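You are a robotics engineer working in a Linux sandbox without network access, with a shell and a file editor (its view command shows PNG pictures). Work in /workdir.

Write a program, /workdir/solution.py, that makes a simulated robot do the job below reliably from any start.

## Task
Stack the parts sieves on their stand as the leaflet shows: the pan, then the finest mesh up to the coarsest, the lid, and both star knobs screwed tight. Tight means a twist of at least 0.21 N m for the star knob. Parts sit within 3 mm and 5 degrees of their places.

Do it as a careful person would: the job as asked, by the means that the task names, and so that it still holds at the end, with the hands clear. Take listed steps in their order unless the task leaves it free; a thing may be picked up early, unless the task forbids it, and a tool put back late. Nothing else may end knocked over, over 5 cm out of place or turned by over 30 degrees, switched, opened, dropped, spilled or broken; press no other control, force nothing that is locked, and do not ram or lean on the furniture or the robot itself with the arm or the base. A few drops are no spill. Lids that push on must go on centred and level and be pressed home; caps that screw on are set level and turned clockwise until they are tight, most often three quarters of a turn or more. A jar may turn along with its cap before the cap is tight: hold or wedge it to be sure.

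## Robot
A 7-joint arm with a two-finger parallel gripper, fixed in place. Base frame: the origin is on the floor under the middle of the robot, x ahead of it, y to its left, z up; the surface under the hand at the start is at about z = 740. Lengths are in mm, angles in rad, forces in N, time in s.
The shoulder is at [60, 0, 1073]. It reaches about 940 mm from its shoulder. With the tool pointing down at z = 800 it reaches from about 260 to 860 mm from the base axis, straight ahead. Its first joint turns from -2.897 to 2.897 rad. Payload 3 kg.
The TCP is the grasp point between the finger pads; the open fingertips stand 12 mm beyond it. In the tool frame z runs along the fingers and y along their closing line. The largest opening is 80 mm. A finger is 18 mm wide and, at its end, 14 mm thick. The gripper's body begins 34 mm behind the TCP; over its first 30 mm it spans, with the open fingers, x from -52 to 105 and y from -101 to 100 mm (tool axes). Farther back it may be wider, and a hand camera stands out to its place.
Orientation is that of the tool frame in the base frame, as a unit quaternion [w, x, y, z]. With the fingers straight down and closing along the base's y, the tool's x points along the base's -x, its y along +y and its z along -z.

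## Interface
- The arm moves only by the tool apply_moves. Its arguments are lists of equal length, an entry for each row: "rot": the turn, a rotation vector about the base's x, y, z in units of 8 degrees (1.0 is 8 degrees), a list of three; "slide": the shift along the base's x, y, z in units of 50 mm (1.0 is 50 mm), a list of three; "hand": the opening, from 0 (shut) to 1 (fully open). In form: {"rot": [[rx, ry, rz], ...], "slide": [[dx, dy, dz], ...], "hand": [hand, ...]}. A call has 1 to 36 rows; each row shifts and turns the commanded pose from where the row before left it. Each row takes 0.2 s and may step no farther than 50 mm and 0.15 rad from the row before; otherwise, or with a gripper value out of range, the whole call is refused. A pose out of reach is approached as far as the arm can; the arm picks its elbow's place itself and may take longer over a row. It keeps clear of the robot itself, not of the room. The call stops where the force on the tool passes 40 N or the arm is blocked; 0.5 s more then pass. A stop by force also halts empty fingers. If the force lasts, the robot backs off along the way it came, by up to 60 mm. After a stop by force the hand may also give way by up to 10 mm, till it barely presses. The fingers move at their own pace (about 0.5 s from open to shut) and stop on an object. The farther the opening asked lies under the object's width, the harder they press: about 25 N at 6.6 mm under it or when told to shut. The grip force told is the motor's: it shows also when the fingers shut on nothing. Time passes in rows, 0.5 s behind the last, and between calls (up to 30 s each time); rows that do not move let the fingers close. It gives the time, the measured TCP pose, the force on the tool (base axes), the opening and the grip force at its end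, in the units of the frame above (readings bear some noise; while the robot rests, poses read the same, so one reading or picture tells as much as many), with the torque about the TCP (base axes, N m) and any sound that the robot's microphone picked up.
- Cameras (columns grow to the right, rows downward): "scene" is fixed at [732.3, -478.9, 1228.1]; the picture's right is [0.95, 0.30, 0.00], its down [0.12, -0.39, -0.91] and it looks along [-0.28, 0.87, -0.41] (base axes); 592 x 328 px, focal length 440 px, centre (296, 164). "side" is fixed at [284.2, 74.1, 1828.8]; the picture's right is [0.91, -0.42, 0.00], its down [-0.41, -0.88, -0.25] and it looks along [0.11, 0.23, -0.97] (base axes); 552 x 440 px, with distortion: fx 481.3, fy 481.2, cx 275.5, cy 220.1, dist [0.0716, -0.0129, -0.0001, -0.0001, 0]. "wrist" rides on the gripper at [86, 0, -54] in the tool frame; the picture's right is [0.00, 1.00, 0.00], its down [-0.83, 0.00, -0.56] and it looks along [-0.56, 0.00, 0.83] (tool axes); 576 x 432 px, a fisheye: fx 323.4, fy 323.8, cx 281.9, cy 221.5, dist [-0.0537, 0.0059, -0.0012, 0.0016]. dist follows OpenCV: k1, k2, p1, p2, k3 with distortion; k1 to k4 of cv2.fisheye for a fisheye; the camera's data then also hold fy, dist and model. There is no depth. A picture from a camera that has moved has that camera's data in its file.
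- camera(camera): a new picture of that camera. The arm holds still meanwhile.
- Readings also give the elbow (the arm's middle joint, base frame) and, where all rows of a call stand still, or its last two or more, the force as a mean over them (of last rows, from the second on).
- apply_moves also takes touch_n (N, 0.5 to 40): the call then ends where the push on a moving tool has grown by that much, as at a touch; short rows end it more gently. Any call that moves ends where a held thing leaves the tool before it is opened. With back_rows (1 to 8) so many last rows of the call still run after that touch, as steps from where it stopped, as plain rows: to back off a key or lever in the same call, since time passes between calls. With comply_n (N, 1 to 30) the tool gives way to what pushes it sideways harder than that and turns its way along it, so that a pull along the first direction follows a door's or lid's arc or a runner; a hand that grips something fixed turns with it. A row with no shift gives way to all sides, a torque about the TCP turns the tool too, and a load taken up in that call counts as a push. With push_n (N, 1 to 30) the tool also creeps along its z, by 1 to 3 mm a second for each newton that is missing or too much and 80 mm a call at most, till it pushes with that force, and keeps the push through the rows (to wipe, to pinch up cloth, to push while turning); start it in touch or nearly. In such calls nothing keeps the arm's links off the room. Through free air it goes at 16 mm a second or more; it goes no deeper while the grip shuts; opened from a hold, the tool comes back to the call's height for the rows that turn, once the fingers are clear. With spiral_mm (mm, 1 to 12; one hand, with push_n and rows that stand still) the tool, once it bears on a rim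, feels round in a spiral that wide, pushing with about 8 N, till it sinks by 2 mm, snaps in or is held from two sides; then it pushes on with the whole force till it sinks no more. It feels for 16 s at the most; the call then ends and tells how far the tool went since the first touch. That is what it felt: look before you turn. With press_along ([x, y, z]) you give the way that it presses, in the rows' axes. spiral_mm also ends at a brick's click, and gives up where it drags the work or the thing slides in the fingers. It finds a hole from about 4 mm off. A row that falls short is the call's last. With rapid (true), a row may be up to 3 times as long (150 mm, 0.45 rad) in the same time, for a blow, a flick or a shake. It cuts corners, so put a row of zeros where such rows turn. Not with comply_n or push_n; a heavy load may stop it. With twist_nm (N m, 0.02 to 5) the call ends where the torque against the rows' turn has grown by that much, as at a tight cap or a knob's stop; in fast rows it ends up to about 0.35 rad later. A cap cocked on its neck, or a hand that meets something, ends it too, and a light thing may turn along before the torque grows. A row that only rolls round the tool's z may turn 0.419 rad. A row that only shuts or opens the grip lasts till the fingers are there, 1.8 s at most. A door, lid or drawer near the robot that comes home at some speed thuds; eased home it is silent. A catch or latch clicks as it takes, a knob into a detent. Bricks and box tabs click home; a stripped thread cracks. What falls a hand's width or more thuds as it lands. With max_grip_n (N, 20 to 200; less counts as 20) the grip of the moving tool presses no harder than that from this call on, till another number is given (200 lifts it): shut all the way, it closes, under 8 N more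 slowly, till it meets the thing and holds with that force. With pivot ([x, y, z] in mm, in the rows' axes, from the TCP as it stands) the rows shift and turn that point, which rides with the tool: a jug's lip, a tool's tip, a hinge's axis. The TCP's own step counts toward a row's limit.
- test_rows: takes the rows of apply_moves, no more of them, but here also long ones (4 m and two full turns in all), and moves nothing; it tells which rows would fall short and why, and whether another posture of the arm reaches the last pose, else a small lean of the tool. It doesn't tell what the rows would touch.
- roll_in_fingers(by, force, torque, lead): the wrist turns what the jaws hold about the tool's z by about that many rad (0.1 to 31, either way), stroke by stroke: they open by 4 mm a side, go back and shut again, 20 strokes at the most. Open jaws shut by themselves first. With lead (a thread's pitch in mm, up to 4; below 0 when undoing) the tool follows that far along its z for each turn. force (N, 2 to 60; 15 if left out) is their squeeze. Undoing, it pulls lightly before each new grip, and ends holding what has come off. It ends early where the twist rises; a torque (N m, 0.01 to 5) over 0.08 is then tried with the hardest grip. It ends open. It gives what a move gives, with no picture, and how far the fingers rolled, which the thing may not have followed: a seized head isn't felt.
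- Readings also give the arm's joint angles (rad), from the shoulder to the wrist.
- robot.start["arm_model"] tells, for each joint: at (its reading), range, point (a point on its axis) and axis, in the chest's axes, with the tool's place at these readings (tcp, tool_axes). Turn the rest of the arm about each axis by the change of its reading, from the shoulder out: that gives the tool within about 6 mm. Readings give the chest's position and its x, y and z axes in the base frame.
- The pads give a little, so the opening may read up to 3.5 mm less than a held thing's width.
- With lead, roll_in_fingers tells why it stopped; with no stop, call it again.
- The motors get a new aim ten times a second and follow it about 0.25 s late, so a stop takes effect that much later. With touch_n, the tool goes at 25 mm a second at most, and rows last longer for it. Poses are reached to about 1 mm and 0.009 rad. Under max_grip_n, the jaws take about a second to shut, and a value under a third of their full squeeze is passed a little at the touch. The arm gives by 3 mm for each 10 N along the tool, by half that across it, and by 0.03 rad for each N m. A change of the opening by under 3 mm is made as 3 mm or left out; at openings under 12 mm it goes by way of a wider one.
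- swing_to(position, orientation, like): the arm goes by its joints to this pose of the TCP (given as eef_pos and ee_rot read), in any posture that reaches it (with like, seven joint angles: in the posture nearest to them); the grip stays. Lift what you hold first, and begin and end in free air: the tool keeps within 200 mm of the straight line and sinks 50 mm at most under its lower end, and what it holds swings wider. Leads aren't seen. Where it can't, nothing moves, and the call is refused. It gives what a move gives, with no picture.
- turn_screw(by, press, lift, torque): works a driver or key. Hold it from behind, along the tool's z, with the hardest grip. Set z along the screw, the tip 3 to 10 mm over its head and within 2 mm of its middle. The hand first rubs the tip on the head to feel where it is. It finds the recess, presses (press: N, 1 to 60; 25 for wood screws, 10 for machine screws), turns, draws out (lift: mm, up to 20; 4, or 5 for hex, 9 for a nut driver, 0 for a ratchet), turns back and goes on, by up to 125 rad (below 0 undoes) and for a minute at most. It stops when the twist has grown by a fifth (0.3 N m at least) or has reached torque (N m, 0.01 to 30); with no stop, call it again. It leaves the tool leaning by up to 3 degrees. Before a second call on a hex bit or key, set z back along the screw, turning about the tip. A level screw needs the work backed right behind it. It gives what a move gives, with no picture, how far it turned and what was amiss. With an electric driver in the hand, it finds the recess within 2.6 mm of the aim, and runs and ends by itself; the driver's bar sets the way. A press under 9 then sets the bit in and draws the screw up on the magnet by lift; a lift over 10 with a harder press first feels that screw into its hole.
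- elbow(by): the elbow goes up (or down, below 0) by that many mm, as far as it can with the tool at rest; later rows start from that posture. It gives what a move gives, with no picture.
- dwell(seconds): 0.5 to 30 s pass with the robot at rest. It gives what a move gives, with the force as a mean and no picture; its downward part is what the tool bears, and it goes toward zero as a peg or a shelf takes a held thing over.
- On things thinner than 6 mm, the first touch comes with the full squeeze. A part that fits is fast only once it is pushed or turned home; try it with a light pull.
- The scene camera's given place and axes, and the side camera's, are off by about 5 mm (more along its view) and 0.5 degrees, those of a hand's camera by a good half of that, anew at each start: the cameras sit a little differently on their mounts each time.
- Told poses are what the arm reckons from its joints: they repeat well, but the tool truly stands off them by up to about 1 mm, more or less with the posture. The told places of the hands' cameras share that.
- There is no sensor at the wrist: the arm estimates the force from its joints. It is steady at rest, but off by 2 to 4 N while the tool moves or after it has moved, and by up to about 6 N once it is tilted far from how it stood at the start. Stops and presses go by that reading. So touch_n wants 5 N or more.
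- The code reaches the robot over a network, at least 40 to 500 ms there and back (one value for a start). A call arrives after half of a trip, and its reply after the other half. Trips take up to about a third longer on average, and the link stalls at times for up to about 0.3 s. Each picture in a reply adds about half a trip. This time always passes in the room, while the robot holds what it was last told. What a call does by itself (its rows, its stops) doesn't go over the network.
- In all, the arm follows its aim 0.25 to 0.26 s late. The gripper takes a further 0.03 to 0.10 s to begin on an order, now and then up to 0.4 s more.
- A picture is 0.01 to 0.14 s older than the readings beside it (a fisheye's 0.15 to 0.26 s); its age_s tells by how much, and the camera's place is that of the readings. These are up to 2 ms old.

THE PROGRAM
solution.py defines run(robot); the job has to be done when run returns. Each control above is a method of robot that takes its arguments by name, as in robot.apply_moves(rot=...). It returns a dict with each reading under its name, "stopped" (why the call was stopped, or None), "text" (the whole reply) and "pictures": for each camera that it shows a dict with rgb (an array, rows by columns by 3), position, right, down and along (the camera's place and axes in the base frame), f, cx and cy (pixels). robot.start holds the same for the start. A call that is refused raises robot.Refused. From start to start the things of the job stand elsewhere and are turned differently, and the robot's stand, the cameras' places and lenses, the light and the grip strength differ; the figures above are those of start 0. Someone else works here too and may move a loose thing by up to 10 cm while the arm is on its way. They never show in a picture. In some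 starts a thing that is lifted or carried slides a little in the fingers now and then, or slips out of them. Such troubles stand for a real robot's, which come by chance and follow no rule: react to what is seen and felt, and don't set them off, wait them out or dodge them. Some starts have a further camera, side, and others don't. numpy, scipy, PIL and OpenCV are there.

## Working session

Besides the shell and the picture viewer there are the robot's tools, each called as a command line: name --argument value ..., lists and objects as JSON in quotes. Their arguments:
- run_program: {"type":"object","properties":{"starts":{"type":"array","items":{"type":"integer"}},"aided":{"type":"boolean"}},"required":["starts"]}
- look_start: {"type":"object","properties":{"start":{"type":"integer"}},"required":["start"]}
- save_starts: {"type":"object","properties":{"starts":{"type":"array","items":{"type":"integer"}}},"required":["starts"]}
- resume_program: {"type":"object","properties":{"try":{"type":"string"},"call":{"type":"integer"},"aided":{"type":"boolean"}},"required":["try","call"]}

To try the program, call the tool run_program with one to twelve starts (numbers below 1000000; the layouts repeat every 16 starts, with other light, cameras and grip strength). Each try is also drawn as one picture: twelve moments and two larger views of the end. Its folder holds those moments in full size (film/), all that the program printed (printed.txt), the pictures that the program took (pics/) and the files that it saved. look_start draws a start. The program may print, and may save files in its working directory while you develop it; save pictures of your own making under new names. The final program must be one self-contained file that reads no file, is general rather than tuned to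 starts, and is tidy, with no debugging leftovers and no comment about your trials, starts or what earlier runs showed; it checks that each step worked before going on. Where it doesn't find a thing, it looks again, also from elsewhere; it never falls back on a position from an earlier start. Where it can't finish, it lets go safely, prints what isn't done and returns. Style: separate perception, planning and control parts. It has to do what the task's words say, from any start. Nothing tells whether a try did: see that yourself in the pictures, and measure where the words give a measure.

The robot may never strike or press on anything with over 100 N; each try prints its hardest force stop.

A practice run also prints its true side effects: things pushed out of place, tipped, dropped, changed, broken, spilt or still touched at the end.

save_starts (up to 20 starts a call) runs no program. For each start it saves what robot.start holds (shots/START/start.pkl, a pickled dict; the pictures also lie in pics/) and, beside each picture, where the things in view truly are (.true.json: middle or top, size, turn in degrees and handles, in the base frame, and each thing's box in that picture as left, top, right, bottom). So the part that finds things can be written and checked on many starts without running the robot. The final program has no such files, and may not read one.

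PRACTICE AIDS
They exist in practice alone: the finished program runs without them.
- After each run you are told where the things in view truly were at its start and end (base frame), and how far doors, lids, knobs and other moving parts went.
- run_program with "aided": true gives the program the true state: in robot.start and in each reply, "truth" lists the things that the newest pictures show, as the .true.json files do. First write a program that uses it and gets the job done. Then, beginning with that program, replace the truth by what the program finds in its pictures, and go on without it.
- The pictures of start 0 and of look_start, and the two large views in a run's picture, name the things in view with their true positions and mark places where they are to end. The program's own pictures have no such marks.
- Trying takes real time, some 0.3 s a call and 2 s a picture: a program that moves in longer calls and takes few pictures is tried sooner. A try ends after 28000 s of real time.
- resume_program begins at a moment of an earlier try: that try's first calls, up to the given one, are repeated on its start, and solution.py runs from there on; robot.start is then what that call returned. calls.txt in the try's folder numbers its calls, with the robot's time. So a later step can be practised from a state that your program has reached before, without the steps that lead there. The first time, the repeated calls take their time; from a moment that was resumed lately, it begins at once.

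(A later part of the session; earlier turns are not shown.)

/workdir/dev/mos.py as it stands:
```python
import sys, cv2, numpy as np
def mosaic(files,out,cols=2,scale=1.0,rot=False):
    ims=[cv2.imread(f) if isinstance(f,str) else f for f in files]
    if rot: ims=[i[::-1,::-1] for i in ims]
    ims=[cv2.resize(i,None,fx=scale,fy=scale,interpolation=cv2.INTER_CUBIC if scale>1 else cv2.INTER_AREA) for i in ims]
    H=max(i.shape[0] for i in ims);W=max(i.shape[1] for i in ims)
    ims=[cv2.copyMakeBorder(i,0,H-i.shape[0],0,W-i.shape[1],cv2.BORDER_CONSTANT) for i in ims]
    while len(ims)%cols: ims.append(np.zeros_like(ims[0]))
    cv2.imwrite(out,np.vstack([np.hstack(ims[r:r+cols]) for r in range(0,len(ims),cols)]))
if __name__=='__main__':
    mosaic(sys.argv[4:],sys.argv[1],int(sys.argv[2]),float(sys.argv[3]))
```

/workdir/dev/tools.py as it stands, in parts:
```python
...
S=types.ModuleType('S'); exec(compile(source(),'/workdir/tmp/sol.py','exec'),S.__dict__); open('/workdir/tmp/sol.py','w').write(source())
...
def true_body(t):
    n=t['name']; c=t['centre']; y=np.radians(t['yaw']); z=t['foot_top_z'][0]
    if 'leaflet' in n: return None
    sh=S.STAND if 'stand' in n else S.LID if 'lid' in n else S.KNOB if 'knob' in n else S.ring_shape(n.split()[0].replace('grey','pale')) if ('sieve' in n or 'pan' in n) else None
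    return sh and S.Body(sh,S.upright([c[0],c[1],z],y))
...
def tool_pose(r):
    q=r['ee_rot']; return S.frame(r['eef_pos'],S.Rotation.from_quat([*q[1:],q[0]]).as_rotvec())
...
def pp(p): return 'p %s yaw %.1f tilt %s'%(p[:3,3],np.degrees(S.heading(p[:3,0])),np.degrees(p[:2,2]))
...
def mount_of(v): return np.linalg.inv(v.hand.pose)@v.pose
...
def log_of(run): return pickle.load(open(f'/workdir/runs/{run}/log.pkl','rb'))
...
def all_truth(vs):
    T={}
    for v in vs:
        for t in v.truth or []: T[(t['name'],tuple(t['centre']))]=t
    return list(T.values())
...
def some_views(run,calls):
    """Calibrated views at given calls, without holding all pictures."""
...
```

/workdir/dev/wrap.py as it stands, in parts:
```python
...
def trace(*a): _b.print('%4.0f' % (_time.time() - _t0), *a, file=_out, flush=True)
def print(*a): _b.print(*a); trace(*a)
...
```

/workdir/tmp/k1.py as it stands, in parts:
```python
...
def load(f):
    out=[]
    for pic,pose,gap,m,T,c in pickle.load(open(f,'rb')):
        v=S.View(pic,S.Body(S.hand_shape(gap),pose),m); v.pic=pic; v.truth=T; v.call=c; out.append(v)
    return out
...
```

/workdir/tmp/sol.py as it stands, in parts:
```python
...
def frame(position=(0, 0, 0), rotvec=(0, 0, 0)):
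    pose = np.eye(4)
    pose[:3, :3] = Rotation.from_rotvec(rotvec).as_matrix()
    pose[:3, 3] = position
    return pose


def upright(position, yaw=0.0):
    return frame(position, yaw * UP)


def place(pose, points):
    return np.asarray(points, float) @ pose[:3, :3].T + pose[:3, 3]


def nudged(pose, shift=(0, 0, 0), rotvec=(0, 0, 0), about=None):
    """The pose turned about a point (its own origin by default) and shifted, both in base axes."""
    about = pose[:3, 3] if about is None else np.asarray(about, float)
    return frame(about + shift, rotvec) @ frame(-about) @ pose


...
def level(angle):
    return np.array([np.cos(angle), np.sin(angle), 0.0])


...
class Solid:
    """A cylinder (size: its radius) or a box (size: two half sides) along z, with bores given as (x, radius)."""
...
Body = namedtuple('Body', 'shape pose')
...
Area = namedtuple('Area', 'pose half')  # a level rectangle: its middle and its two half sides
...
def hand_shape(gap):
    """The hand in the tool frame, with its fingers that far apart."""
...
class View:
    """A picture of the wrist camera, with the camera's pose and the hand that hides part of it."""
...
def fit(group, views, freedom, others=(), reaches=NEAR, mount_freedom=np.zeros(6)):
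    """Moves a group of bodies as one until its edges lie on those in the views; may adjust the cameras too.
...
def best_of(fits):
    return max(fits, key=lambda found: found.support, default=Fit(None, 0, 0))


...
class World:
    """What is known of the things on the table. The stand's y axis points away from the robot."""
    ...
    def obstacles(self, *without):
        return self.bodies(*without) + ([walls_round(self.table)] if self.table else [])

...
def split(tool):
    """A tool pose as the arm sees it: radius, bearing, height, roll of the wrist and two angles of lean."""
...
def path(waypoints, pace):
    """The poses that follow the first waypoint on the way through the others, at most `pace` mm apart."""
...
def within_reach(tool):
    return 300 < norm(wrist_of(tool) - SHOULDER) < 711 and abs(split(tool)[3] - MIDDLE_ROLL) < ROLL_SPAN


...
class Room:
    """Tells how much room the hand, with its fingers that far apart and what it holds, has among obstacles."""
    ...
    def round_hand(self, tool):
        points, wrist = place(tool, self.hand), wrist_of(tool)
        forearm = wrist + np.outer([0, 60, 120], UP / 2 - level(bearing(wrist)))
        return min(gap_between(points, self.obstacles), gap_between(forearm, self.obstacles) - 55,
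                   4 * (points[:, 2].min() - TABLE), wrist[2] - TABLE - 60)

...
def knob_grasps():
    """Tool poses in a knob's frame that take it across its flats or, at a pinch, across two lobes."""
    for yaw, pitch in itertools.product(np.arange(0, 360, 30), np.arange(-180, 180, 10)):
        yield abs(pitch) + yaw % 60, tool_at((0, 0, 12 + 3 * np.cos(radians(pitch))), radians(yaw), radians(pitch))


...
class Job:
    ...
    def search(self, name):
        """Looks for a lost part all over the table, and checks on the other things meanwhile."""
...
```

View /workdir/tmp/k1.png

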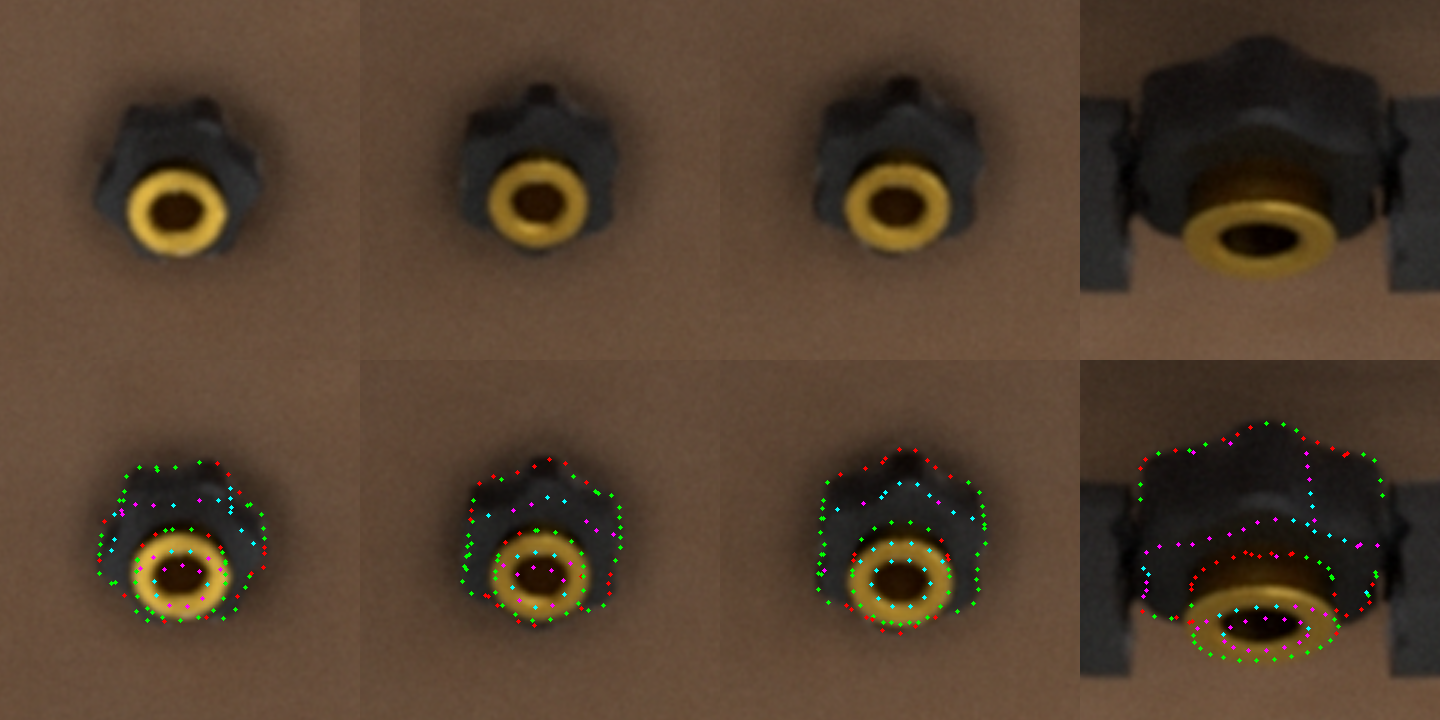

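```bash
cd /workdir; cat > tmp/kn_collect.py <<'E'
import sys,re; sys.path.insert(0,'/workdir/dev')
from tools import *
import pickle
run=sys.argv[1]
L=open(f'runs/{run}/trace.txt').read().split('\n'); cases=[]; pics=[]
for l in L:
    m=re.search(r'#(\d+) pic',l)
    if m: pics.append(int(m.group(1)))
    m=re.search(r'tumbled (\w+ knob) \[(.*?)\] (\d)',l)
    if m and int(m.group(3))<3: cases.append(('tumbled',np.array(m.group(2).split(),float),pics[-int(m.group(3)):],l[-190:]))
    m=re.search(r'(see|held) (\w+ knob) ',l)
    if m and len(pics)>8 and cases and pics[-1]-cases[-1][2][-1]<8: cases.append((m.group(1),None,pics[-1:],l[-80:]))
cases=cases[:int(sys.argv[2])]
if cases:
  sv,vs,stand=some_views(run,[c for k in cases for c in k[2]]); D={v.call:v for v in vs}
  out=[]
  for kind,spot,calls,l in cases:
    T=[t for t in all_truth([D[c] for c in calls])]
    out.append(dict(kind=kind,spot=spot,line=l,stand=stand,T=T,shots=[(D[c].pic,D[c].hand.pose,D[c].arm['finger_gap'],mount_of(D[c]),D[c].truth,c) for c in calls]))
    if kind=='tumbled': print(run,calls,spot,[(t['centre'],t['tilt']) for t in T if 'knob' in t['name'] and np.linalg.norm(np.array(t['centre'])-spot)<60])
  pickle.dump(out,open(f'tmp/kn/{run}.pkl','wb'))
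E
mkdir -p tmp/kn; for r in $(grep -l "tumbled .* knob" runs/02[4-9]*/trace.txt | cut -d/ -f2); do python3 tmp/kn_collect.py $r $([ $r = 029_start11 ] && echo 12 || echo 30); done 2>&1 | cut -c1-150
```

```text
024_start10 [180, 183] [609.05 -17.2  754.  ] [([609.0, -16.0, 749.0], 0)]
024_start2 [477, 480] [556.66 278.19 929.  ] [([559.0, 281.0, 910.0], 0)]
024_start8 [136, 139] [411.5  441.34 754.  ] [([411.0, 440.0, 749.0], 0)]
024_start8 [165, 168] [575.3   82.77 754.  ] [([575.0, 84.0, 749.0], 0)]
027_start0 [286, 289] [455.91 554.78 754.  ] [([454.0, 553.0, 749.0], 0)]
027_start0 [314, 317] [444.6  543.47 754.  ] [([444.0, 543.0, 749.0], 0)]
027_start0 [342, 345] [462.98 559.02 754.  ] [([462.0, 557.0, 749.0], 0)]
027_start0 [389, 392] [488.6  352.93 929.  ] [([489.0, 352.0, 917.0], 0)]
027_start1 [283, 286] [592.73 307.01 754.  ] [([590.0, 307.0, 749.0], 0)]
027_start1 [331, 334] [484.77 774.25 754.  ] [([496.0, 783.0, 752.0], 43)]
027_start1 [348, 351] [490.38 765.73 754.  ] [([496.0, 783.0, 752.0], 43)]
027_start1 [365, 368] [491.82 769.97 754.  ] [([496.0, 783.0, 752.0], 43)]
027_start1 [382, 385] [493.21 765.72 754.  ] [([496.0, 783.0, 752.0], 43)]
027_start13 [303, 306] [323.22 299.98 754.  ] [([324.0, 300.0, 749.0], 0)]
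027_start13 [350, 353] [488.61 350.25 929.  ] [([489.0, 352.0, 917.0], 0)]
027_start14 [305, 308] [577.41 337.57 754.  ] [([582.0, 331.0, 754.0], 90)]
027_start14 [334, 337] [583.99 387.13 754.  ] [([584.0, 386.0, 749.0], 180)]
027_start14 [363, 366] [540.65 401.96 813.  ] []
027_start14 [395, 398] [582.51 394.19 754.  ] [([581.0, 393.0, 749.0], 0)]
027_start14 [420, 423] [582.51 394.19 754.  ] [([581.0, 394.0, 749.0], 0)]
027_start14 [467, 470] [152.08 586.51 754.  ] [([146.0, 586.0, 754.0], 90)]
027_start14 [496, 499] [143.12 634.51 754.  ] [([145.0, 632.0, 749.0], 0)]
027_start7 [308, 311] [493.54  14.33 754.  ] [([494.0, 15.0, 749.0], 0)]
027_start7 [355, 358] [ 594.65 -370.44  754.  ] [([594.0, -367.0, 749.0], 0)]
029_start1 [286, 289] [518.16 376.32 784.  ] [([519.0, 383.0, 761.0], 0)]
029_start1 [303, 306] [518.53 373.22 789.  ] [([519.0, 383.0, 761.0], 0)]
029_start1 [320, 323] [518.53 373.22 789.  ] [([519.0, 383.0, 761.0], 0)]
029_start1 [337, 340] [518.13 376.56 784.  ] [([519.0, 383.0, 761.0], 0)]
029_start11 [373, 376] [558.75 333.15 754.  ] [([557.0, 332.0, 749.0], 0)]
029_start11 [420, 423] [509.25 507.1  754.  ] [([510.0, 506.0, 749.0], 180)]
029_start11 [437, 440] [507.83 505.68 754.  ] [([510.0, 506.0, 749.0], 180)]
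029_start11 [466, 469] [195.29 532.55 754.  ] [([196.0, 532.0, 749.0], 180)]
029_start12 [286, 289] [ 668. -332.  754.] [([666.0, -331.0, 749.0], 0)]
029_start12 [333, 336] [ 730. -258.  754.] [([728.0, -258.0, 749.0], 0)]
029_start12 [355, 358] [ 730. -258.  754.] [([728.0, -258.0, 749.0], 0)]
029_start12 [377, 380] [ 732. -258.  754.] [([728.0, -258.0, 749.0], 0)]
029_start12 [399, 402] [ 732. -258.  754.] [([728.0, -258.0, 749.0], 0)]
029_start2 [289, 292] [495.18 256.37 754.  ] [([493.0, 257.0, 761.0], 0)]
029_start2 [306, 309] [493.75 254.97 754.  ] [([493.0, 257.0, 761.0], 0)]
029_start2 [323, 326] [493.78 257.8  754.  ] [([493.0, 257.0, 761.0], 0)]
029_start2 [340, 343] [493.78 257.8  754.  ] [([493.0, 257.0, 761.0], 0)]
029_start3 [283, 286] [752.   0. 754.] [([750.0, 1.0, 749.0], 180)]
029_start3 [324, 327] [ 562. -110.  754.] [([560.0, -109.0, 749.0], 180)]
029_start3 [353, 356] [ 538. -114.  754.] [([538.0, -114.0, 749.0], 180)]
029_start3 [382, 385] [ 556. -104.  754.] [([555.0, -103.0, 749.0], 180)]
029_start3 [411, 414] [ 558. -118.  754.] [([557.0, -116.0, 749.0], 180)]
029_start3 [440, 443] [ 558. -116.  754.] [([558.0, -116.0, 749.0], 180)]
029_start3 [469, 472] [ 556. -118.  754.] [([556.0, -117.0, 749.0], 180)]
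029_start3 [498, 501] [ 562. -116.  754.] [([555.0, -115.0, 754.0], 90)]
029_start3 [527, 530] [ 544. -118.  754.] [([551.0, -116.0, 752.0], 43)]
029_start5 [301, 304] [530.84 121.75 754.  ] [([533.0, 123.0, 749.0], 0)]
029_start5 [348, 351] [642.76 153.6  754.  ] [([643.0, 155.0, 749.0], 0)]
029_start6 [286, 289] [564.92 179.9  754.  ] [([564.0, 181.0, 749.0], 0)]
029_start6 [333, 336] [689.37 355.26 754.  ] [([688.0, 355.0, 749.0], 0)]
```

```bash
cd /workdir; cat > tmp/k2.py <<'E'
import sys; sys.path.insert(0,'/workdir/dev')
from tools import *
import pickle,glob
def cases():
    for f in sorted(glob.glob('tmp/kn/*.pkl')):
        last=None
        for c in pickle.load(open(f,'rb')):
            vs=[]
            for pic,pose,gap,m,T,call in c['shots']:
                v=S.View(pic,S.Body(S.hand_shape(gap),pose),m); v.pic=pic; v.truth=T; v.call=call; vs.append(v)
            ref=c['spot'] if c['spot'] is not None else vs[0].hand.pose[:3,3]
            ks=sorted([t for t in c['T'] if 'knob' in t['name']],key=lambda t:np.linalg.norm(np.array(t['centre'])-ref))
            if not ks or np.linalg.norm(np.array(ks[0]['centre'])-ref)>100: continue
            known=[S.Body(S.STAND,c['stand'])]+[true_body(t) for t in c['T'] if 'knob' not in t['name'] and 'stand' not in t['name'] and true_body(t)]
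            yield f[7:-4],c,vs,ks[0],known
star=(S.Solid('dark', 12.6, 6.2, 17.8, bores=[(0, 7.7)]),*(S.Solid('dark', 4.0, 6.2, 17.8, at=10.8 * S.level(lobe)[:2]) for lobe in np.arange(6) * np.pi / 3))
V={'old':S.KNOB,
   'mirror':(S.Solid('yellow',7.7,0,1,bores=[(0,4.2)]),S.Solid('mirror',7.6,1,6.2),S.Solid('yellow',7.7,6.2,17.9,bores=[(0,4.6)]),*star),
   'dark':(S.Solid('yellow',7.7,0,1,bores=[(0,4.2)]),S.Solid('dark',7.6,1,6.2),S.Solid('yellow',7.7,6.2,17.9,bores=[(0,4.6)]),*star),
   'darkbore':(S.Solid('yellow',7.8,0,1,bores=[(0,4.2)]),S.Solid('dark',7.7,1,17),S.Solid('yellow',7.7,17,17.9,bores=[(0,4.6)]),*star)}
if __name__=='__main__':
  seen=set()
  for run,c,vs,t,known in cases():
    if t['tilt'] not in (0,180) and c['kind']!='held': continue
    if t['tilt'] not in (0,180): continue
    key=(run,c['kind'],tuple(np.round(np.array(t['centre'])/10)))
    if key in seen: continue
    seen.add(key); row=[]
    for n,sh in V.items():
        r=[]
        for flip in (t['tilt']==180,t['tilt']!=180):
            r.append(S.best_of(S.fit([S.Body(sh,S.frame(t['centre'])@S.upright((0,0,0),np.radians(y))@S.frame(rotvec=(np.pi*flip,0,0))@S.frame((0,0,-8.95)))],vs,S.FREE if c['kind']=='tumbled' else S.IN_HAND,known) for y in (0,20,40)).support)
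        row.append('%.2f/%.2f'%tuple(r))
    print(run[:11],c['kind'][:4],t['tilt'],*row,flush=True)
E
python3 tmp/k2.py | sort -k3,3n -k2,2 -s | awk '$3==180 || NR%2==0'
```

```text
024_start8 held 0 0.81/0.49 0.81/0.54 0.81/0.58 0.83/0.56
024_start8 held 0 0.81/0.56 0.81/0.41 0.81/0.46 0.81/0.47
024_start8 held 0 0.82/0.55 0.81/0.46 0.81/0.54 0.83/0.53
027_start0 held 0 0.82/0.61 0.82/0.61 0.81/0.66 0.86/0.65
027_start1 held 0 0.83/0.60 0.84/0.39 0.84/0.49 0.86/0.53
027_start13 held 0 0.81/0.56 0.80/0.45 0.80/0.55 0.83/0.57
027_start13 held 0 0.83/0.56 0.84/0.42 0.85/0.52 0.86/0.52
027_start14 held 0 0.80/0.55 0.78/0.40 0.77/0.52 0.79/0.55
027_start14 held 0 0.85/0.61 0.87/0.37 0.87/0.48 0.89/0.45
027_start7 held 0 0.86/0.57 0.85/0.41 0.85/0.51 0.88/0.54
029_start11 held 0 0.81/0.60 0.80/0.52 0.79/0.52 0.80/0.51
029_start12 held 0 0.87/0.57 0.87/0.46 0.87/0.56 0.89/0.55
029_start12 held 0 0.78/0.57 0.76/0.38 0.77/0.55 0.81/0.52
029_start5 held 0 0.81/0.57 0.78/0.41 0.77/0.50 0.78/0.49
029_start5 held 0 0.84/0.63 0.84/0.42 0.84/0.53 0.86/0.53
029_start6 held 0 0.79/0.59 0.79/0.45 0.79/0.56 0.81/0.58
029_start6 held 0 0.83/0.52 0.84/0.59 0.84/0.64 0.86/0.61
024_start10 see 0 0.83/0.66 0.84/0.69 0.84/0.70 0.87/0.71
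024_start8 see 0 0.85/0.66 0.85/0.73 0.84/0.77 0.89/0.75
024_start8 see 0 0.83/0.60 0.83/0.71 0.81/0.70 0.87/0.68
027_start0 see 0 0.82/0.82 0.84/0.84 0.80/0.85 0.89/0.83
027_start0 see 0 0.82/0.65 0.83/0.73 0.80/0.74 0.89/0.75
027_start0 see 0 0.81/0.65 0.81/0.60 0.79/0.69 0.86/0.68
027_start1 see 0 0.84/0.64 0.84/0.70 0.84/0.68 0.85/0.68
027_start13 see 0 0.83/0.69 0.82/0.67 0.82/0.68 0.88/0.67
027_start13 see 0 0.83/0.62 0.83/0.66 0.83/0.72 0.88/0.69
027_start14 see 0 0.85/0.69 0.84/0.71 0.85/0.76 0.89/0.72
027_start14 see 0 0.86/0.68 0.86/0.69 0.86/0.69 0.83/0.69
027_start7 see 0 0.85/0.63 0.85/0.71 0.85/0.70 0.87/0.69
027_start7 see 0 0.83/0.66 0.83/0.69 0.83/0.72 0.86/0.71
029_start11 see 0 0.82/0.68 0.82/0.68 0.82/0.67 0.84/0.68
029_start12 see 0 0.85/0.63 0.85/0.71 0.85/0.72 0.90/0.71
029_start12 see 0 0.86/0.68 0.86/0.75 0.86/0.75 0.88/0.74
029_start5 see 0 0.83/0.65 0.82/0.70 0.82/0.74 0.88/0.73
029_start5 see 0 0.85/0.66 0.84/0.72 0.84/0.71 0.88/0.70
029_start5 see 0 0.84/0.67 0.84/0.69 0.84/0.66 0.80/0.65
029_start6 see 0 0.82/0.65 0.82/0.69 0.81/0.69 0.82/0.67
029_start6 see 0 0.82/0.67 0.84/0.77 0.83/0.78 0.90/0.79
024_start10 tumb 0 0.88/0.73 0.88/0.73 0.86/0.68 0.91/0.67
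024_start8 tumb 0 0.85/0.71 0.83/0.68 0.83/0.72 0.87/0.67
027_start0 tumb 0 0.87/0.84 0.86/0.87 0.87/0.88 0.90/0.85
027_start0 tumb 0 0.85/0.79 0.84/0.80 0.84/0.82 0.89/0.81
027_start1 tumb 0 0.88/0.75 0.87/0.74 0.87/0.76 0.91/0.74
027_start13 tumb 0 0.88/0.72 0.88/0.71 0.85/0.56 0.83/0.56
027_start7 tumb 0 0.87/0.75 0.87/0.74 0.86/0.74 0.87/0.74
029_start1 tumb 0 0.82/0.66 0.80/0.73 0.82/0.83 0.87/0.83
029_start12 tumb 0 0.87/0.71 0.87/0.71 0.85/0.67 0.90/0.67
029_start2 tumb 0 0.76/0.62 0.79/0.76 0.79/0.79 0.82/0.77
029_start5 tumb 0 0.82/0.67 0.82/0.65 0.82/0.66 0.87/0.64
029_start6 tumb 0 0.80/0.58 0.79/0.57 0.78/0.63 0.82/0.65
029_start3 held 180 0.78/0.72 0.73/0.72 0.80/0.72 0.81/0.75
029_start3 held 180 0.77/0.33 0.74/0.36 0.70/0.29 0.44/0.30
029_start3 held 180 0.68/0.29 0.66/0.27 0.63/0.21 0.42/0.33
027_start14 see 180 0.62/0.55 0.59/0.50 0.69/0.50 0.68/0.57
029_start11 see 180 0.65/0.67 0.72/0.68 0.79/0.68 0.79/0.78
029_start3 see 180 0.53/0.57 0.55/0.59 0.67/0.57 0.66/0.64
029_start3 see 180 0.55/0.43 0.66/0.46 0.73/0.41 0.73/0.59
029_start3 see 180 0.79/0.86 0.83/0.84 0.84/0.86 0.83/0.90
029_start3 see 180 0.71/0.57 0.74/0.59 0.78/0.57 0.78/0.66
029_start3 see 180 0.72/0.62 0.69/0.62 0.77/0.62 0.77/0.72
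027_start14 tumb 180 0.78/0.66 0.79/0.66 0.81/0.68 0.80/0.74
029_start11 tumb 180 0.58/0.65 0.67/0.65 0.71/0.65 0.67/0.70
029_start11 tumb 180 0.66/0.69 0.72/0.69 0.80/0.67 0.79/0.77
029_start3 tumb 180 0.51/0.66 0.72/0.64 0.75/0.67 0.74/0.74
029_start3 tumb 180 0.78/0.75 0.84/0.75 0.87/0.73 0.86/0.82
029_start3 tumb 180 0.73/0.62 0.78/0.62 0.80/0.62 0.81/0.71
029_start3 tumb 180 0.80/0.81 0.84/0.79 0.86/0.79 0.87/0.83
029_start3 tumb 180 0.67/0.67 0.74/0.67 0.78/0.67 0.78/0.76
```

```bash
cd /workdir; sed -n '/#327 /,/#356 /p' runs/029_start3/trace.txt | grep -v "^ *[0-9]* *spots" | sed -E "s/F \[.*gap/gap/; s/\('(grey|yellow|green|red|blue|sieve)[^)]*\)//g" | cut -c1-190; python3 - <<'E'
import sys; sys.path.insert(0,'/workdir/dev')
from tools import *
L=log_of('029_start3')
for i in list(range(329,342))+list(range(358,371))+list(range(474,487))+list(range(503,516)):
    n,kw,r=L[i]
    if 'eef_pos' in r and ('max_grip_n' in kw): p=tool_pose(r); print(i,p[:3,3],'axis',p[:3,2],'split',np.degrees(S.split(p)[3:]),r['finger_gap'])
E
```

```text
 680 #327 pic 84 ('star knob', [560.0, -109.0], 740.0, 148.0, 180)
 686     tumbled first knob [ 562. -110.  754.] 2 0.72/160 p [ 560.41 -110.1   740.  ] yaw 28.8 tilt [0. 0.] 0.81/120 p [ 560.47 -110.18  757.61] yaw -32.3 tilt [1.46 0.53]
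 686     offset first knob [ -85.34 -111.43 -150.69] 178.4479745076408
 692 #329 apply 9  -> t 505.8 [537.3, -122.2, 823.1] gap 43.7/0  
 693 #330 pic 85 ('star knob', [560.0, -109.0], 740.0, 148.0, 180)
 693     see first knob 0.69/66 p [ 560.95 -109.74  757.36] yaw -31.3 tilt [0.77 0.48]
 694 #331 apply 5  -> t 507.9 [549.7, -115.4, 788.7] gap 43.7/0  
 695 #332 apply 10 {'touch_n': 8} -> t 510.5 [560.9, -109.1, 756.0] gap 43.7/0  
 696 #333 apply 1 {'max_grip_n': 200.0} -> t 511.6 [560.8, -109.1, 756.0] gap 28.2/41  
 697 #334 apply 4  -> t 513.0 [560.8, -109.4, 787.9] gap 28.2/40  
 698 #335 pic 86 ('star knob', [560.0, -109.0], 771.0, 148.0, 178)
 699     held first knob 0.59/65 p [-0.78  1.1  -1.7 ] yaw 3.7 tilt [-0.9   0.41]
 699 Setback: the first knob has to be taken another way.
 700 #336 apply 1 {'max_grip_n': 200.0} -> t 514.2 [560.8, -109.4, 787.8] gap 28.2/40  
 704 #338 apply 14  -> t 518.1 [554.7, -117.4, 774.1] gap 28.2/40  
 706 #339 apply 11 {'touch_n': 6} -> t 520.8 [555.0, -117.9, 759.8] gap 28.2/40 stopped in row 10: the force on the tool changed by as much as was ask 
 707 #340 apply 1 {'max_grip_n': 200.0} -> t 521.8 [555.0, -117.9, 759.8] gap 44.2/0  
 708 #341 apply 6  -> t 523.7 [598.9, -119.7, 814.1] gap 44.2/0  
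 708 STATE at call 341
 710 #343 apply 11  -> t 526.7 [578.2, -192.9, 1128.8] gap 44.2/0  
 711 #344 pic 87
 713 #346 apply 8  -> t 529.4 [608.3, 72.8, 1128.6] gap 44.2/0  
 714 #347 pic 88
 716 #349 apply 8  -> t 532.2 [510.6, 322.0, 1128.3] gap 44.2/0  
 717 #350 pic 89
 718     stand 0.78/940 p [645.72  78.38 740.  ] yaw -90.1 tilt [0. 0.]
 719     see second knob 0.60/165 p [ 756.66 -144.8   740.  ] yaw 47.7 tilt [0. 0.]
 726 #352 apply 21  -> t 538.8 [533.0, -110.8, 840.4] gap 44.2/0  
 727 #353 pic 90 ('star knob', [538.0, -114.0], 740.0, 118.0, 180)
 729 #355 apply 16  -> t 543.2 [536.7, -118.3, 840.7] gap 44.2/0  
 730 #356 pic 91 ('star knob', [538.0, -114.0], 740.0, 118.0, 180)
333 [ 560.8 -109.1  756. ] axis [ 0.31  0.17 -0.93] split [ 40.9   13.82 -15.76] 28.2
336 [ 560.8 -109.4  787.8] axis [ 0.31  0.17 -0.93] split [ 40.93  13.72 -15.8 ] 28.2
340 [ 555.  -117.9  759.8] axis [-0.63  0.02 -0.78] split [13.03 -7.76 38.13] 44.2
362 [ 537.1 -115.9  756.6] axis [ 0.19 -0.43 -0.88] split [132.17 -22.51 -16.93] 27.4
365 [ 537.4 -115.6  788.3] axis [ 0.19 -0.43 -0.88] split [132.13 -22.53 -16.91] 27.4
369 [ 559.1 -121.1  761.7] axis [-0.18  0.33 -0.93] split [130.57  16.53  14.79] 43.4
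478 [ 556.9 -116.5  757.1] axis [ 0.22  0.3  -0.93] split [68.93 20.19 -8.25] 28.2
481 [ 556.6 -116.4  788.2] axis [ 0.22  0.3  -0.93] split [68.93 20.19 -8.25] 28.2
485 [ 557.3 -118.5  758.3] axis [-0.73  0.01 -0.69] split [ 12.4  -10.08  45.57] 44.2
507 [ 553.3 -116.7  762. ] axis [ 0.04 -0.14 -0.99] split [15.84 -7.47 -4.08] 27.9
510 [ 553.  -116.8  793.9] axis [ 0.04 -0.14 -0.99] split [15.86 -7.47 -4.08] 27.9
514 [ 555.7 -118.5  758.1] axis [-0.73 -0.02 -0.68] split [ 15.57 -12.4   45.1 ] 43.9
```

```bash
cd /workdir; grep -h "tumbled first knob" runs/029_start1/trace.txt runs/029_start2/trace.txt | cut -c1-200 | sed -n '1p;5p'; grep -h "tumbled lid" runs/029_start8/trace.txt | cut -c1-200|head -2; grep -h "tumbled coarse" runs/029_start9/trace.txt | cut -c1-200|head -2;  grep -h "tumbled medium" runs/029_start10/trace.txt | cut -c1-200|head -2; grep -ho "('red coars[^)]*)" runs/029_start9/trace.txt | tail -1;  grep -ho "('green med[^)]*)" runs/029_start10/trace.txt | tail -1; grep -ho "('blue siev[^)]*)" runs/029_start8/trace.txt | tail -1; sed -n '/#336 /,/#343 /p' runs/029_start12/trace.txt | cut -c1-230
cat > tmp/st.py <<'E'
import sys; sys.path.insert(0,'/workdir/dev')
from tools import *
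def world_at(run,call):
    d=pickle.loads(pickle.load(open(f'/workdir/runs/{run}/states.pkl','rb'))[call]); w=S.World()
    w.poses=d['poses']; w.stacked=d['stacked']; w.table=S.Area(*d['table']); w.first_places=d['first_places']; return w,d['mount']
if __name__=='__main__':
  for run,call,p in (('029_start1',291,(519,383,751.5)),('029_start2',294,(493,257,751.5))):
    w,m=world_at(run,call); w.poses['first knob']=S.upright(p,0.3)
    print(run,'knob in stand',S.place(np.linalg.inv(w.poses['stand']),p),pp(w.poses['stand']))
    room=S.Room(w.obstacles('first knob'),44); o=[]
    for cost,g in S.knob_grasps():
      for rise in (0,4,8,12):
        t=S.nudged(w.poses['first knob']@g,rise*S.UP)
        if -t[2,2]>np.cos(S.MOST_LEAN): o.append((round(min(room.round_hand(t@S.frame(-b*S.UP)) for b in (0,25,50,75)),1),rise,cost,S.within_reach(t),np.degrees(S.split(t)[3:]).round()))
    for x in sorted(o,key=lambda x:-x[0])[:5]: print(x)
    print('reach',[x for x in sorted(o,key=lambda x:-x[0]) if x[3]][:3])
E
python3 tmp/st.py
```

```text
 674     tumbled first knob [518.16 376.32 784.  ] 2 0.43/67 p [520.58 383.51 740.  ] yaw 16.8 tilt [0. 0.] 0.82/68 p [520.28 383.68 752.96] yaw 2.8 tilt [-4.05 -3.58]
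 717     tumbled first knob [495.18 256.37 754.  ] 2 0.44/90 p [494.59 256.31 740.  ] yaw 30.0 tilt [0. 0.] 0.76/90 p [492.89 256.26 752.14] yaw 35.1 tilt [-0.28  0.54]
 577     tumbled lid [212.74 659.01 755.  ] 2 0.16/290 p [212.32 645.19 740.  ] yaw 81.1 tilt [0. 0.] 0.93/289 p [201.56 640.21 781.57] yaw -98.6 tilt [34.03 -1.91]
 667     tumbled lid [212.64 637.8  755.  ] 2 0.26/265 p [214.75 638.46 740.  ] yaw 77.7 tilt [0. 0.] 0.95/272 p [201.31 640.21 781.21] yaw 81.5 tilt [33.78 -1.68]
 379     tumbled coarse sieve [460.67 286.72 765.  ] 2 0.34/272 p [450.44 265.75 740.  ] yaw 0.0 tilt [0. 0.] 0.60/271 p [450.   264.97 735.61] yaw -0.3 tilt [3.04 6.41]
 424     tumbled coarse sieve [460.67 286.72 765.  ] 2 0.31/274 p [450.08 265.61 740.  ] yaw 0.0 tilt [0. 0.] 0.65/270 p [449.88 264.75 735.39] yaw 0.5 tilt [2.08 6.7 ]
 396     tumbled medium sieve [422.37 836.98 765.  ] 1 0.18/138 p [412.15 849.94 740.  ] yaw 0.0 tilt [0. 0.] 0.42/74 p [395.18 807.28 830.53] yaw 87.9 tilt [ 49.77 -28.35]
 410     tumbled medium sieve [432.27 787.49 800.  ] 2 0.08/222 p [419.32 853.34 740.  ] yaw 0.0 tilt [0. 0.] 0.17/192 p [407.2  853.09 774.11] yaw -158.8 tilt [ 52.84 -18.06]
('red coars', [450.0, 266.0], 740.0, -6.0, 180)
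('green med', [677.0, 285.0], 740.0, -175.0, 180)
('blue siev', [129.0, 793.0], 771.0, 70.0, 0)
 755 #336 pic 87 ('star knob', [728.0, -258.0], 740.0, 143.0, 0)
 770     tumbled second knob [ 730. -258.  754.] 2 0.82/169 p [ 728.45 -257.48  740.  ] yaw 23.0 tilt [0. 0.] 0.84/169 p [ 728.21 -257.3   739.6 ] yaw 23.9 tilt [ 1.17 -0.36]
 770     offset second knob [  83.43 -264.97 -168.3 ] 2.091309789151873e-06
 776 #338 apply 7  -> t 582.9 [728.3, -257.9, 825.5] F [-0.9, -1.2, -0.2] M [0.25, 0.03, -0.06] gap 43.9/0  
 777 #339 pic 88 ('star knob', [728.0, -258.0], 740.0, 143.0, 0) ('star knob', [645.0, -147.0], 908.0, 80.0, 0)
 777     see second knob 0.86/96 p [ 728.3 -257.   740. ] yaw 22.7 tilt [0. 0.]
 778 #340 apply 5  -> t 585.5 [728.3, -256.9, 789.5] F [-0.9, 0.6, 0.5] M [-0.12, 0.11, 0.05] gap 43.9/0  
 781 #341 apply 10 {'touch_n': 8} -> t 588.1 [734.0, -258.4, 769.6] F [-1.6, -1.4, 1.2] M [-0.08, -0.15, -0.11] gap 43.9/0 stopped in row 10: the arm was blocked (forearm on something outside); 
 781 Setback: stopped in row 10: the arm was blocked (forearm on something outside); the commanded pose is now the measured one.
 784 #342 apply 1 {'max_grip_n': 200.0} -> t 589.4 [733.5, -258.1, 768.5] F [-1.6, -0.9, 1.0] M [-0.11, -0.21, -0.06] gap 60.0/0  
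 786 #343 apply 6  -> t 591.4 [731.2, -258.2, 838.0] F [-1.3, 0.6, -2.9] M [0.01, -0.04, -0.11] gap 60.0/0  
029_start1 knob in stand [75.86 43.32 11.5 ] p [434.76 406.13 740.  ] yaw -45.1 tilt [0. 0.]
(np.float64(3.4), 8, np.int64(90), np.True_, array([-53.,  48.,  36.]))
(np.float64(3.4), 12, np.int64(90), np.True_, array([-53.,  48.,  36.]))
(np.float64(-0.1), 4, np.int64(30), np.True_, array([157.,  12.,  28.]))
(np.float64(-0.1), 8, np.int64(30), np.True_, array([157.,  12.,  28.]))
(np.float64(-0.1), 12, np.int64(30), np.True_, array([157.,  12.,  28.]))
reach [(np.float64(3.4), 8, np.int64(90), np.True_, array([-53.,  48.,  36.])), (np.float64(3.4), 12, np.int64(90), np.True_, array([-53.,  48.,  36.])), (np.float64(-0.1), 4, np.int64(30), np.True_, array([157.,  12.,  28.]))]
029_start2 knob in stand [ 47.26 -64.37  11.5 ] p [505.14 335.93 740.  ] yaw -45.0 tilt [0. 0.]
(np.float64(0.9), 4, np.int64(60), np.False_, array([-134.,   44.,  -41.]))
(np.float64(0.9), 8, np.int64(60), np.False_, array([-134.,   44.,  -41.]))
(np.float64(0.9), 12, np.int64(60), np.False_, array([-134.,   44.,  -41.]))
(np.float64(-0.0), 4, np.int64(30), np.True_, array([ 46.,  22., -21.]))
(np.float64(-1.2), 4, np.int64(60), np.True_, array([76., 29., -7.]))
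reach [(np.float64(-0.0), 4, np.int64(30), np.True_, array([ 46.,  22., -21.])), (np.float64(-1.2), 4, np.int64(60), np.True_, array([76., 29., -7.])), (np.float64(-1.2), 8, np.int64(60), np.True_, array([76., 29., -7.]))]
```

```bash
cd /workdir; sed -n '/#32 pic/,/#142 /p' runs/029_start4/trace.txt | grep -E "Setback|offset|tumbled|held|depth|see pan|stopped|grey catc" | sed -E "s/M \[.*gap/gap/; s/\('(green|red|blue|sieve|star)[^)]*\)//g" | cut -c1-200 | head -40
```

```text
  77 #32 pic 9 ('grey catc', [535.0, 157.0], 794.0, -75.0, 0)
  77     held pan 0.89/124 p [-1.61  0.11 -0.29] yaw 0.0 tilt [ 0.35 -0.34]
  84 #35 apply 1 {'max_grip_n': 200.0} -> t 55.8 [422.4, 346.1, 805.3] F [-1.3, 1.0, -0.4] gap 0.0/34 stopped in row 1: the force on the tool passed its limit at 40 N (the  
  84 Setback: stopped in row 1: the force on the tool passed its limit at 40 N (the readings are from after the stop); the commanded pose is now the measured one.
 121     tumbled pan [ 77.79 901.79 800.  ] 1 0.07/94 p [  0.97 909.52 740.  ] yaw 0.0 tilt [0. 0.] 0.59/132 p [ 68.04 911.99 805.01] yaw 74.4 tilt [ 34.43 -32.87]
 137     tumbled pan [-140.  684.  800.] 2 0.10/191 p [-142.86  575.1   740.  ] yaw 0.0 tilt [0. 0.] 0.30/140 p [-73.46 743.73 743.73] yaw 13.4 tilt [-33.07  32.79]
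 154     tumbled pan [-60.8 763.2 800. ] 2 0.07/219 p [-44.15 847.18 740.  ] yaw 0.0 tilt [0. 0.] 0.30/207 p [-44.   753.23 764.45] yaw 15.2 tilt [-32.88  33.74]
 215     tumbled pan [ 67.89 476.11 800.  ] 2 0.06/201 p [ 41.32 393.52 740.  ] yaw 0.0 tilt [0. 0.] 0.47/402 p [ 42.15 379.37 829.62] yaw -24.7 tilt [37.67 37.71]
 236     tumbled pan [384.67 159.33 800.  ] 2 0.06/186 p [301.92 160.69 740.  ] yaw 0.0 tilt [0. 0.] 0.38/250 p [396.94 138.2  808.55] yaw -49.6 tilt [-40.47 -40.25]
 255     tumbled pan [206.48 337.52 800.  ] 2 0.10/187 p [127.41 336.85 740.  ] yaw 0.0 tilt [0. 0.] 0.33/242 p [144.65 328.86 787.57] yaw -33.8 tilt [41.12 37.86]
 325     tumbled pan [-31.11 792.89 800.  ] 2 0.04/217 p [-119.4   789.58  740.  ] yaw 0.0 tilt [0. 0.] 0.43/286 p [-62.58 799.31 785.  ] yaw 23.2 tilt [ 33.74 -32.21]
 341     tumbled pan [477.81 366.4  795.  ] 2 0.26/126 p [473.39 374.65 740.  ] yaw 0.0 tilt [0. 0.] 0.91/177 p [470.15 373.1  753.39] yaw -0.1 tilt [-0.53 -0.68]
 341     offset pan [ 0.84  1.05 -0.31] 0.8598294055322646
 341     offset fine sieve [-384.83  216.81  -45.7 ] 0.0
 357     held fine sieve 0.86/130 p [-0.76 -1.39 -0.55] yaw -0.0 tilt [-0.66  0.99]
 364 Setback: DROPPED.
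```

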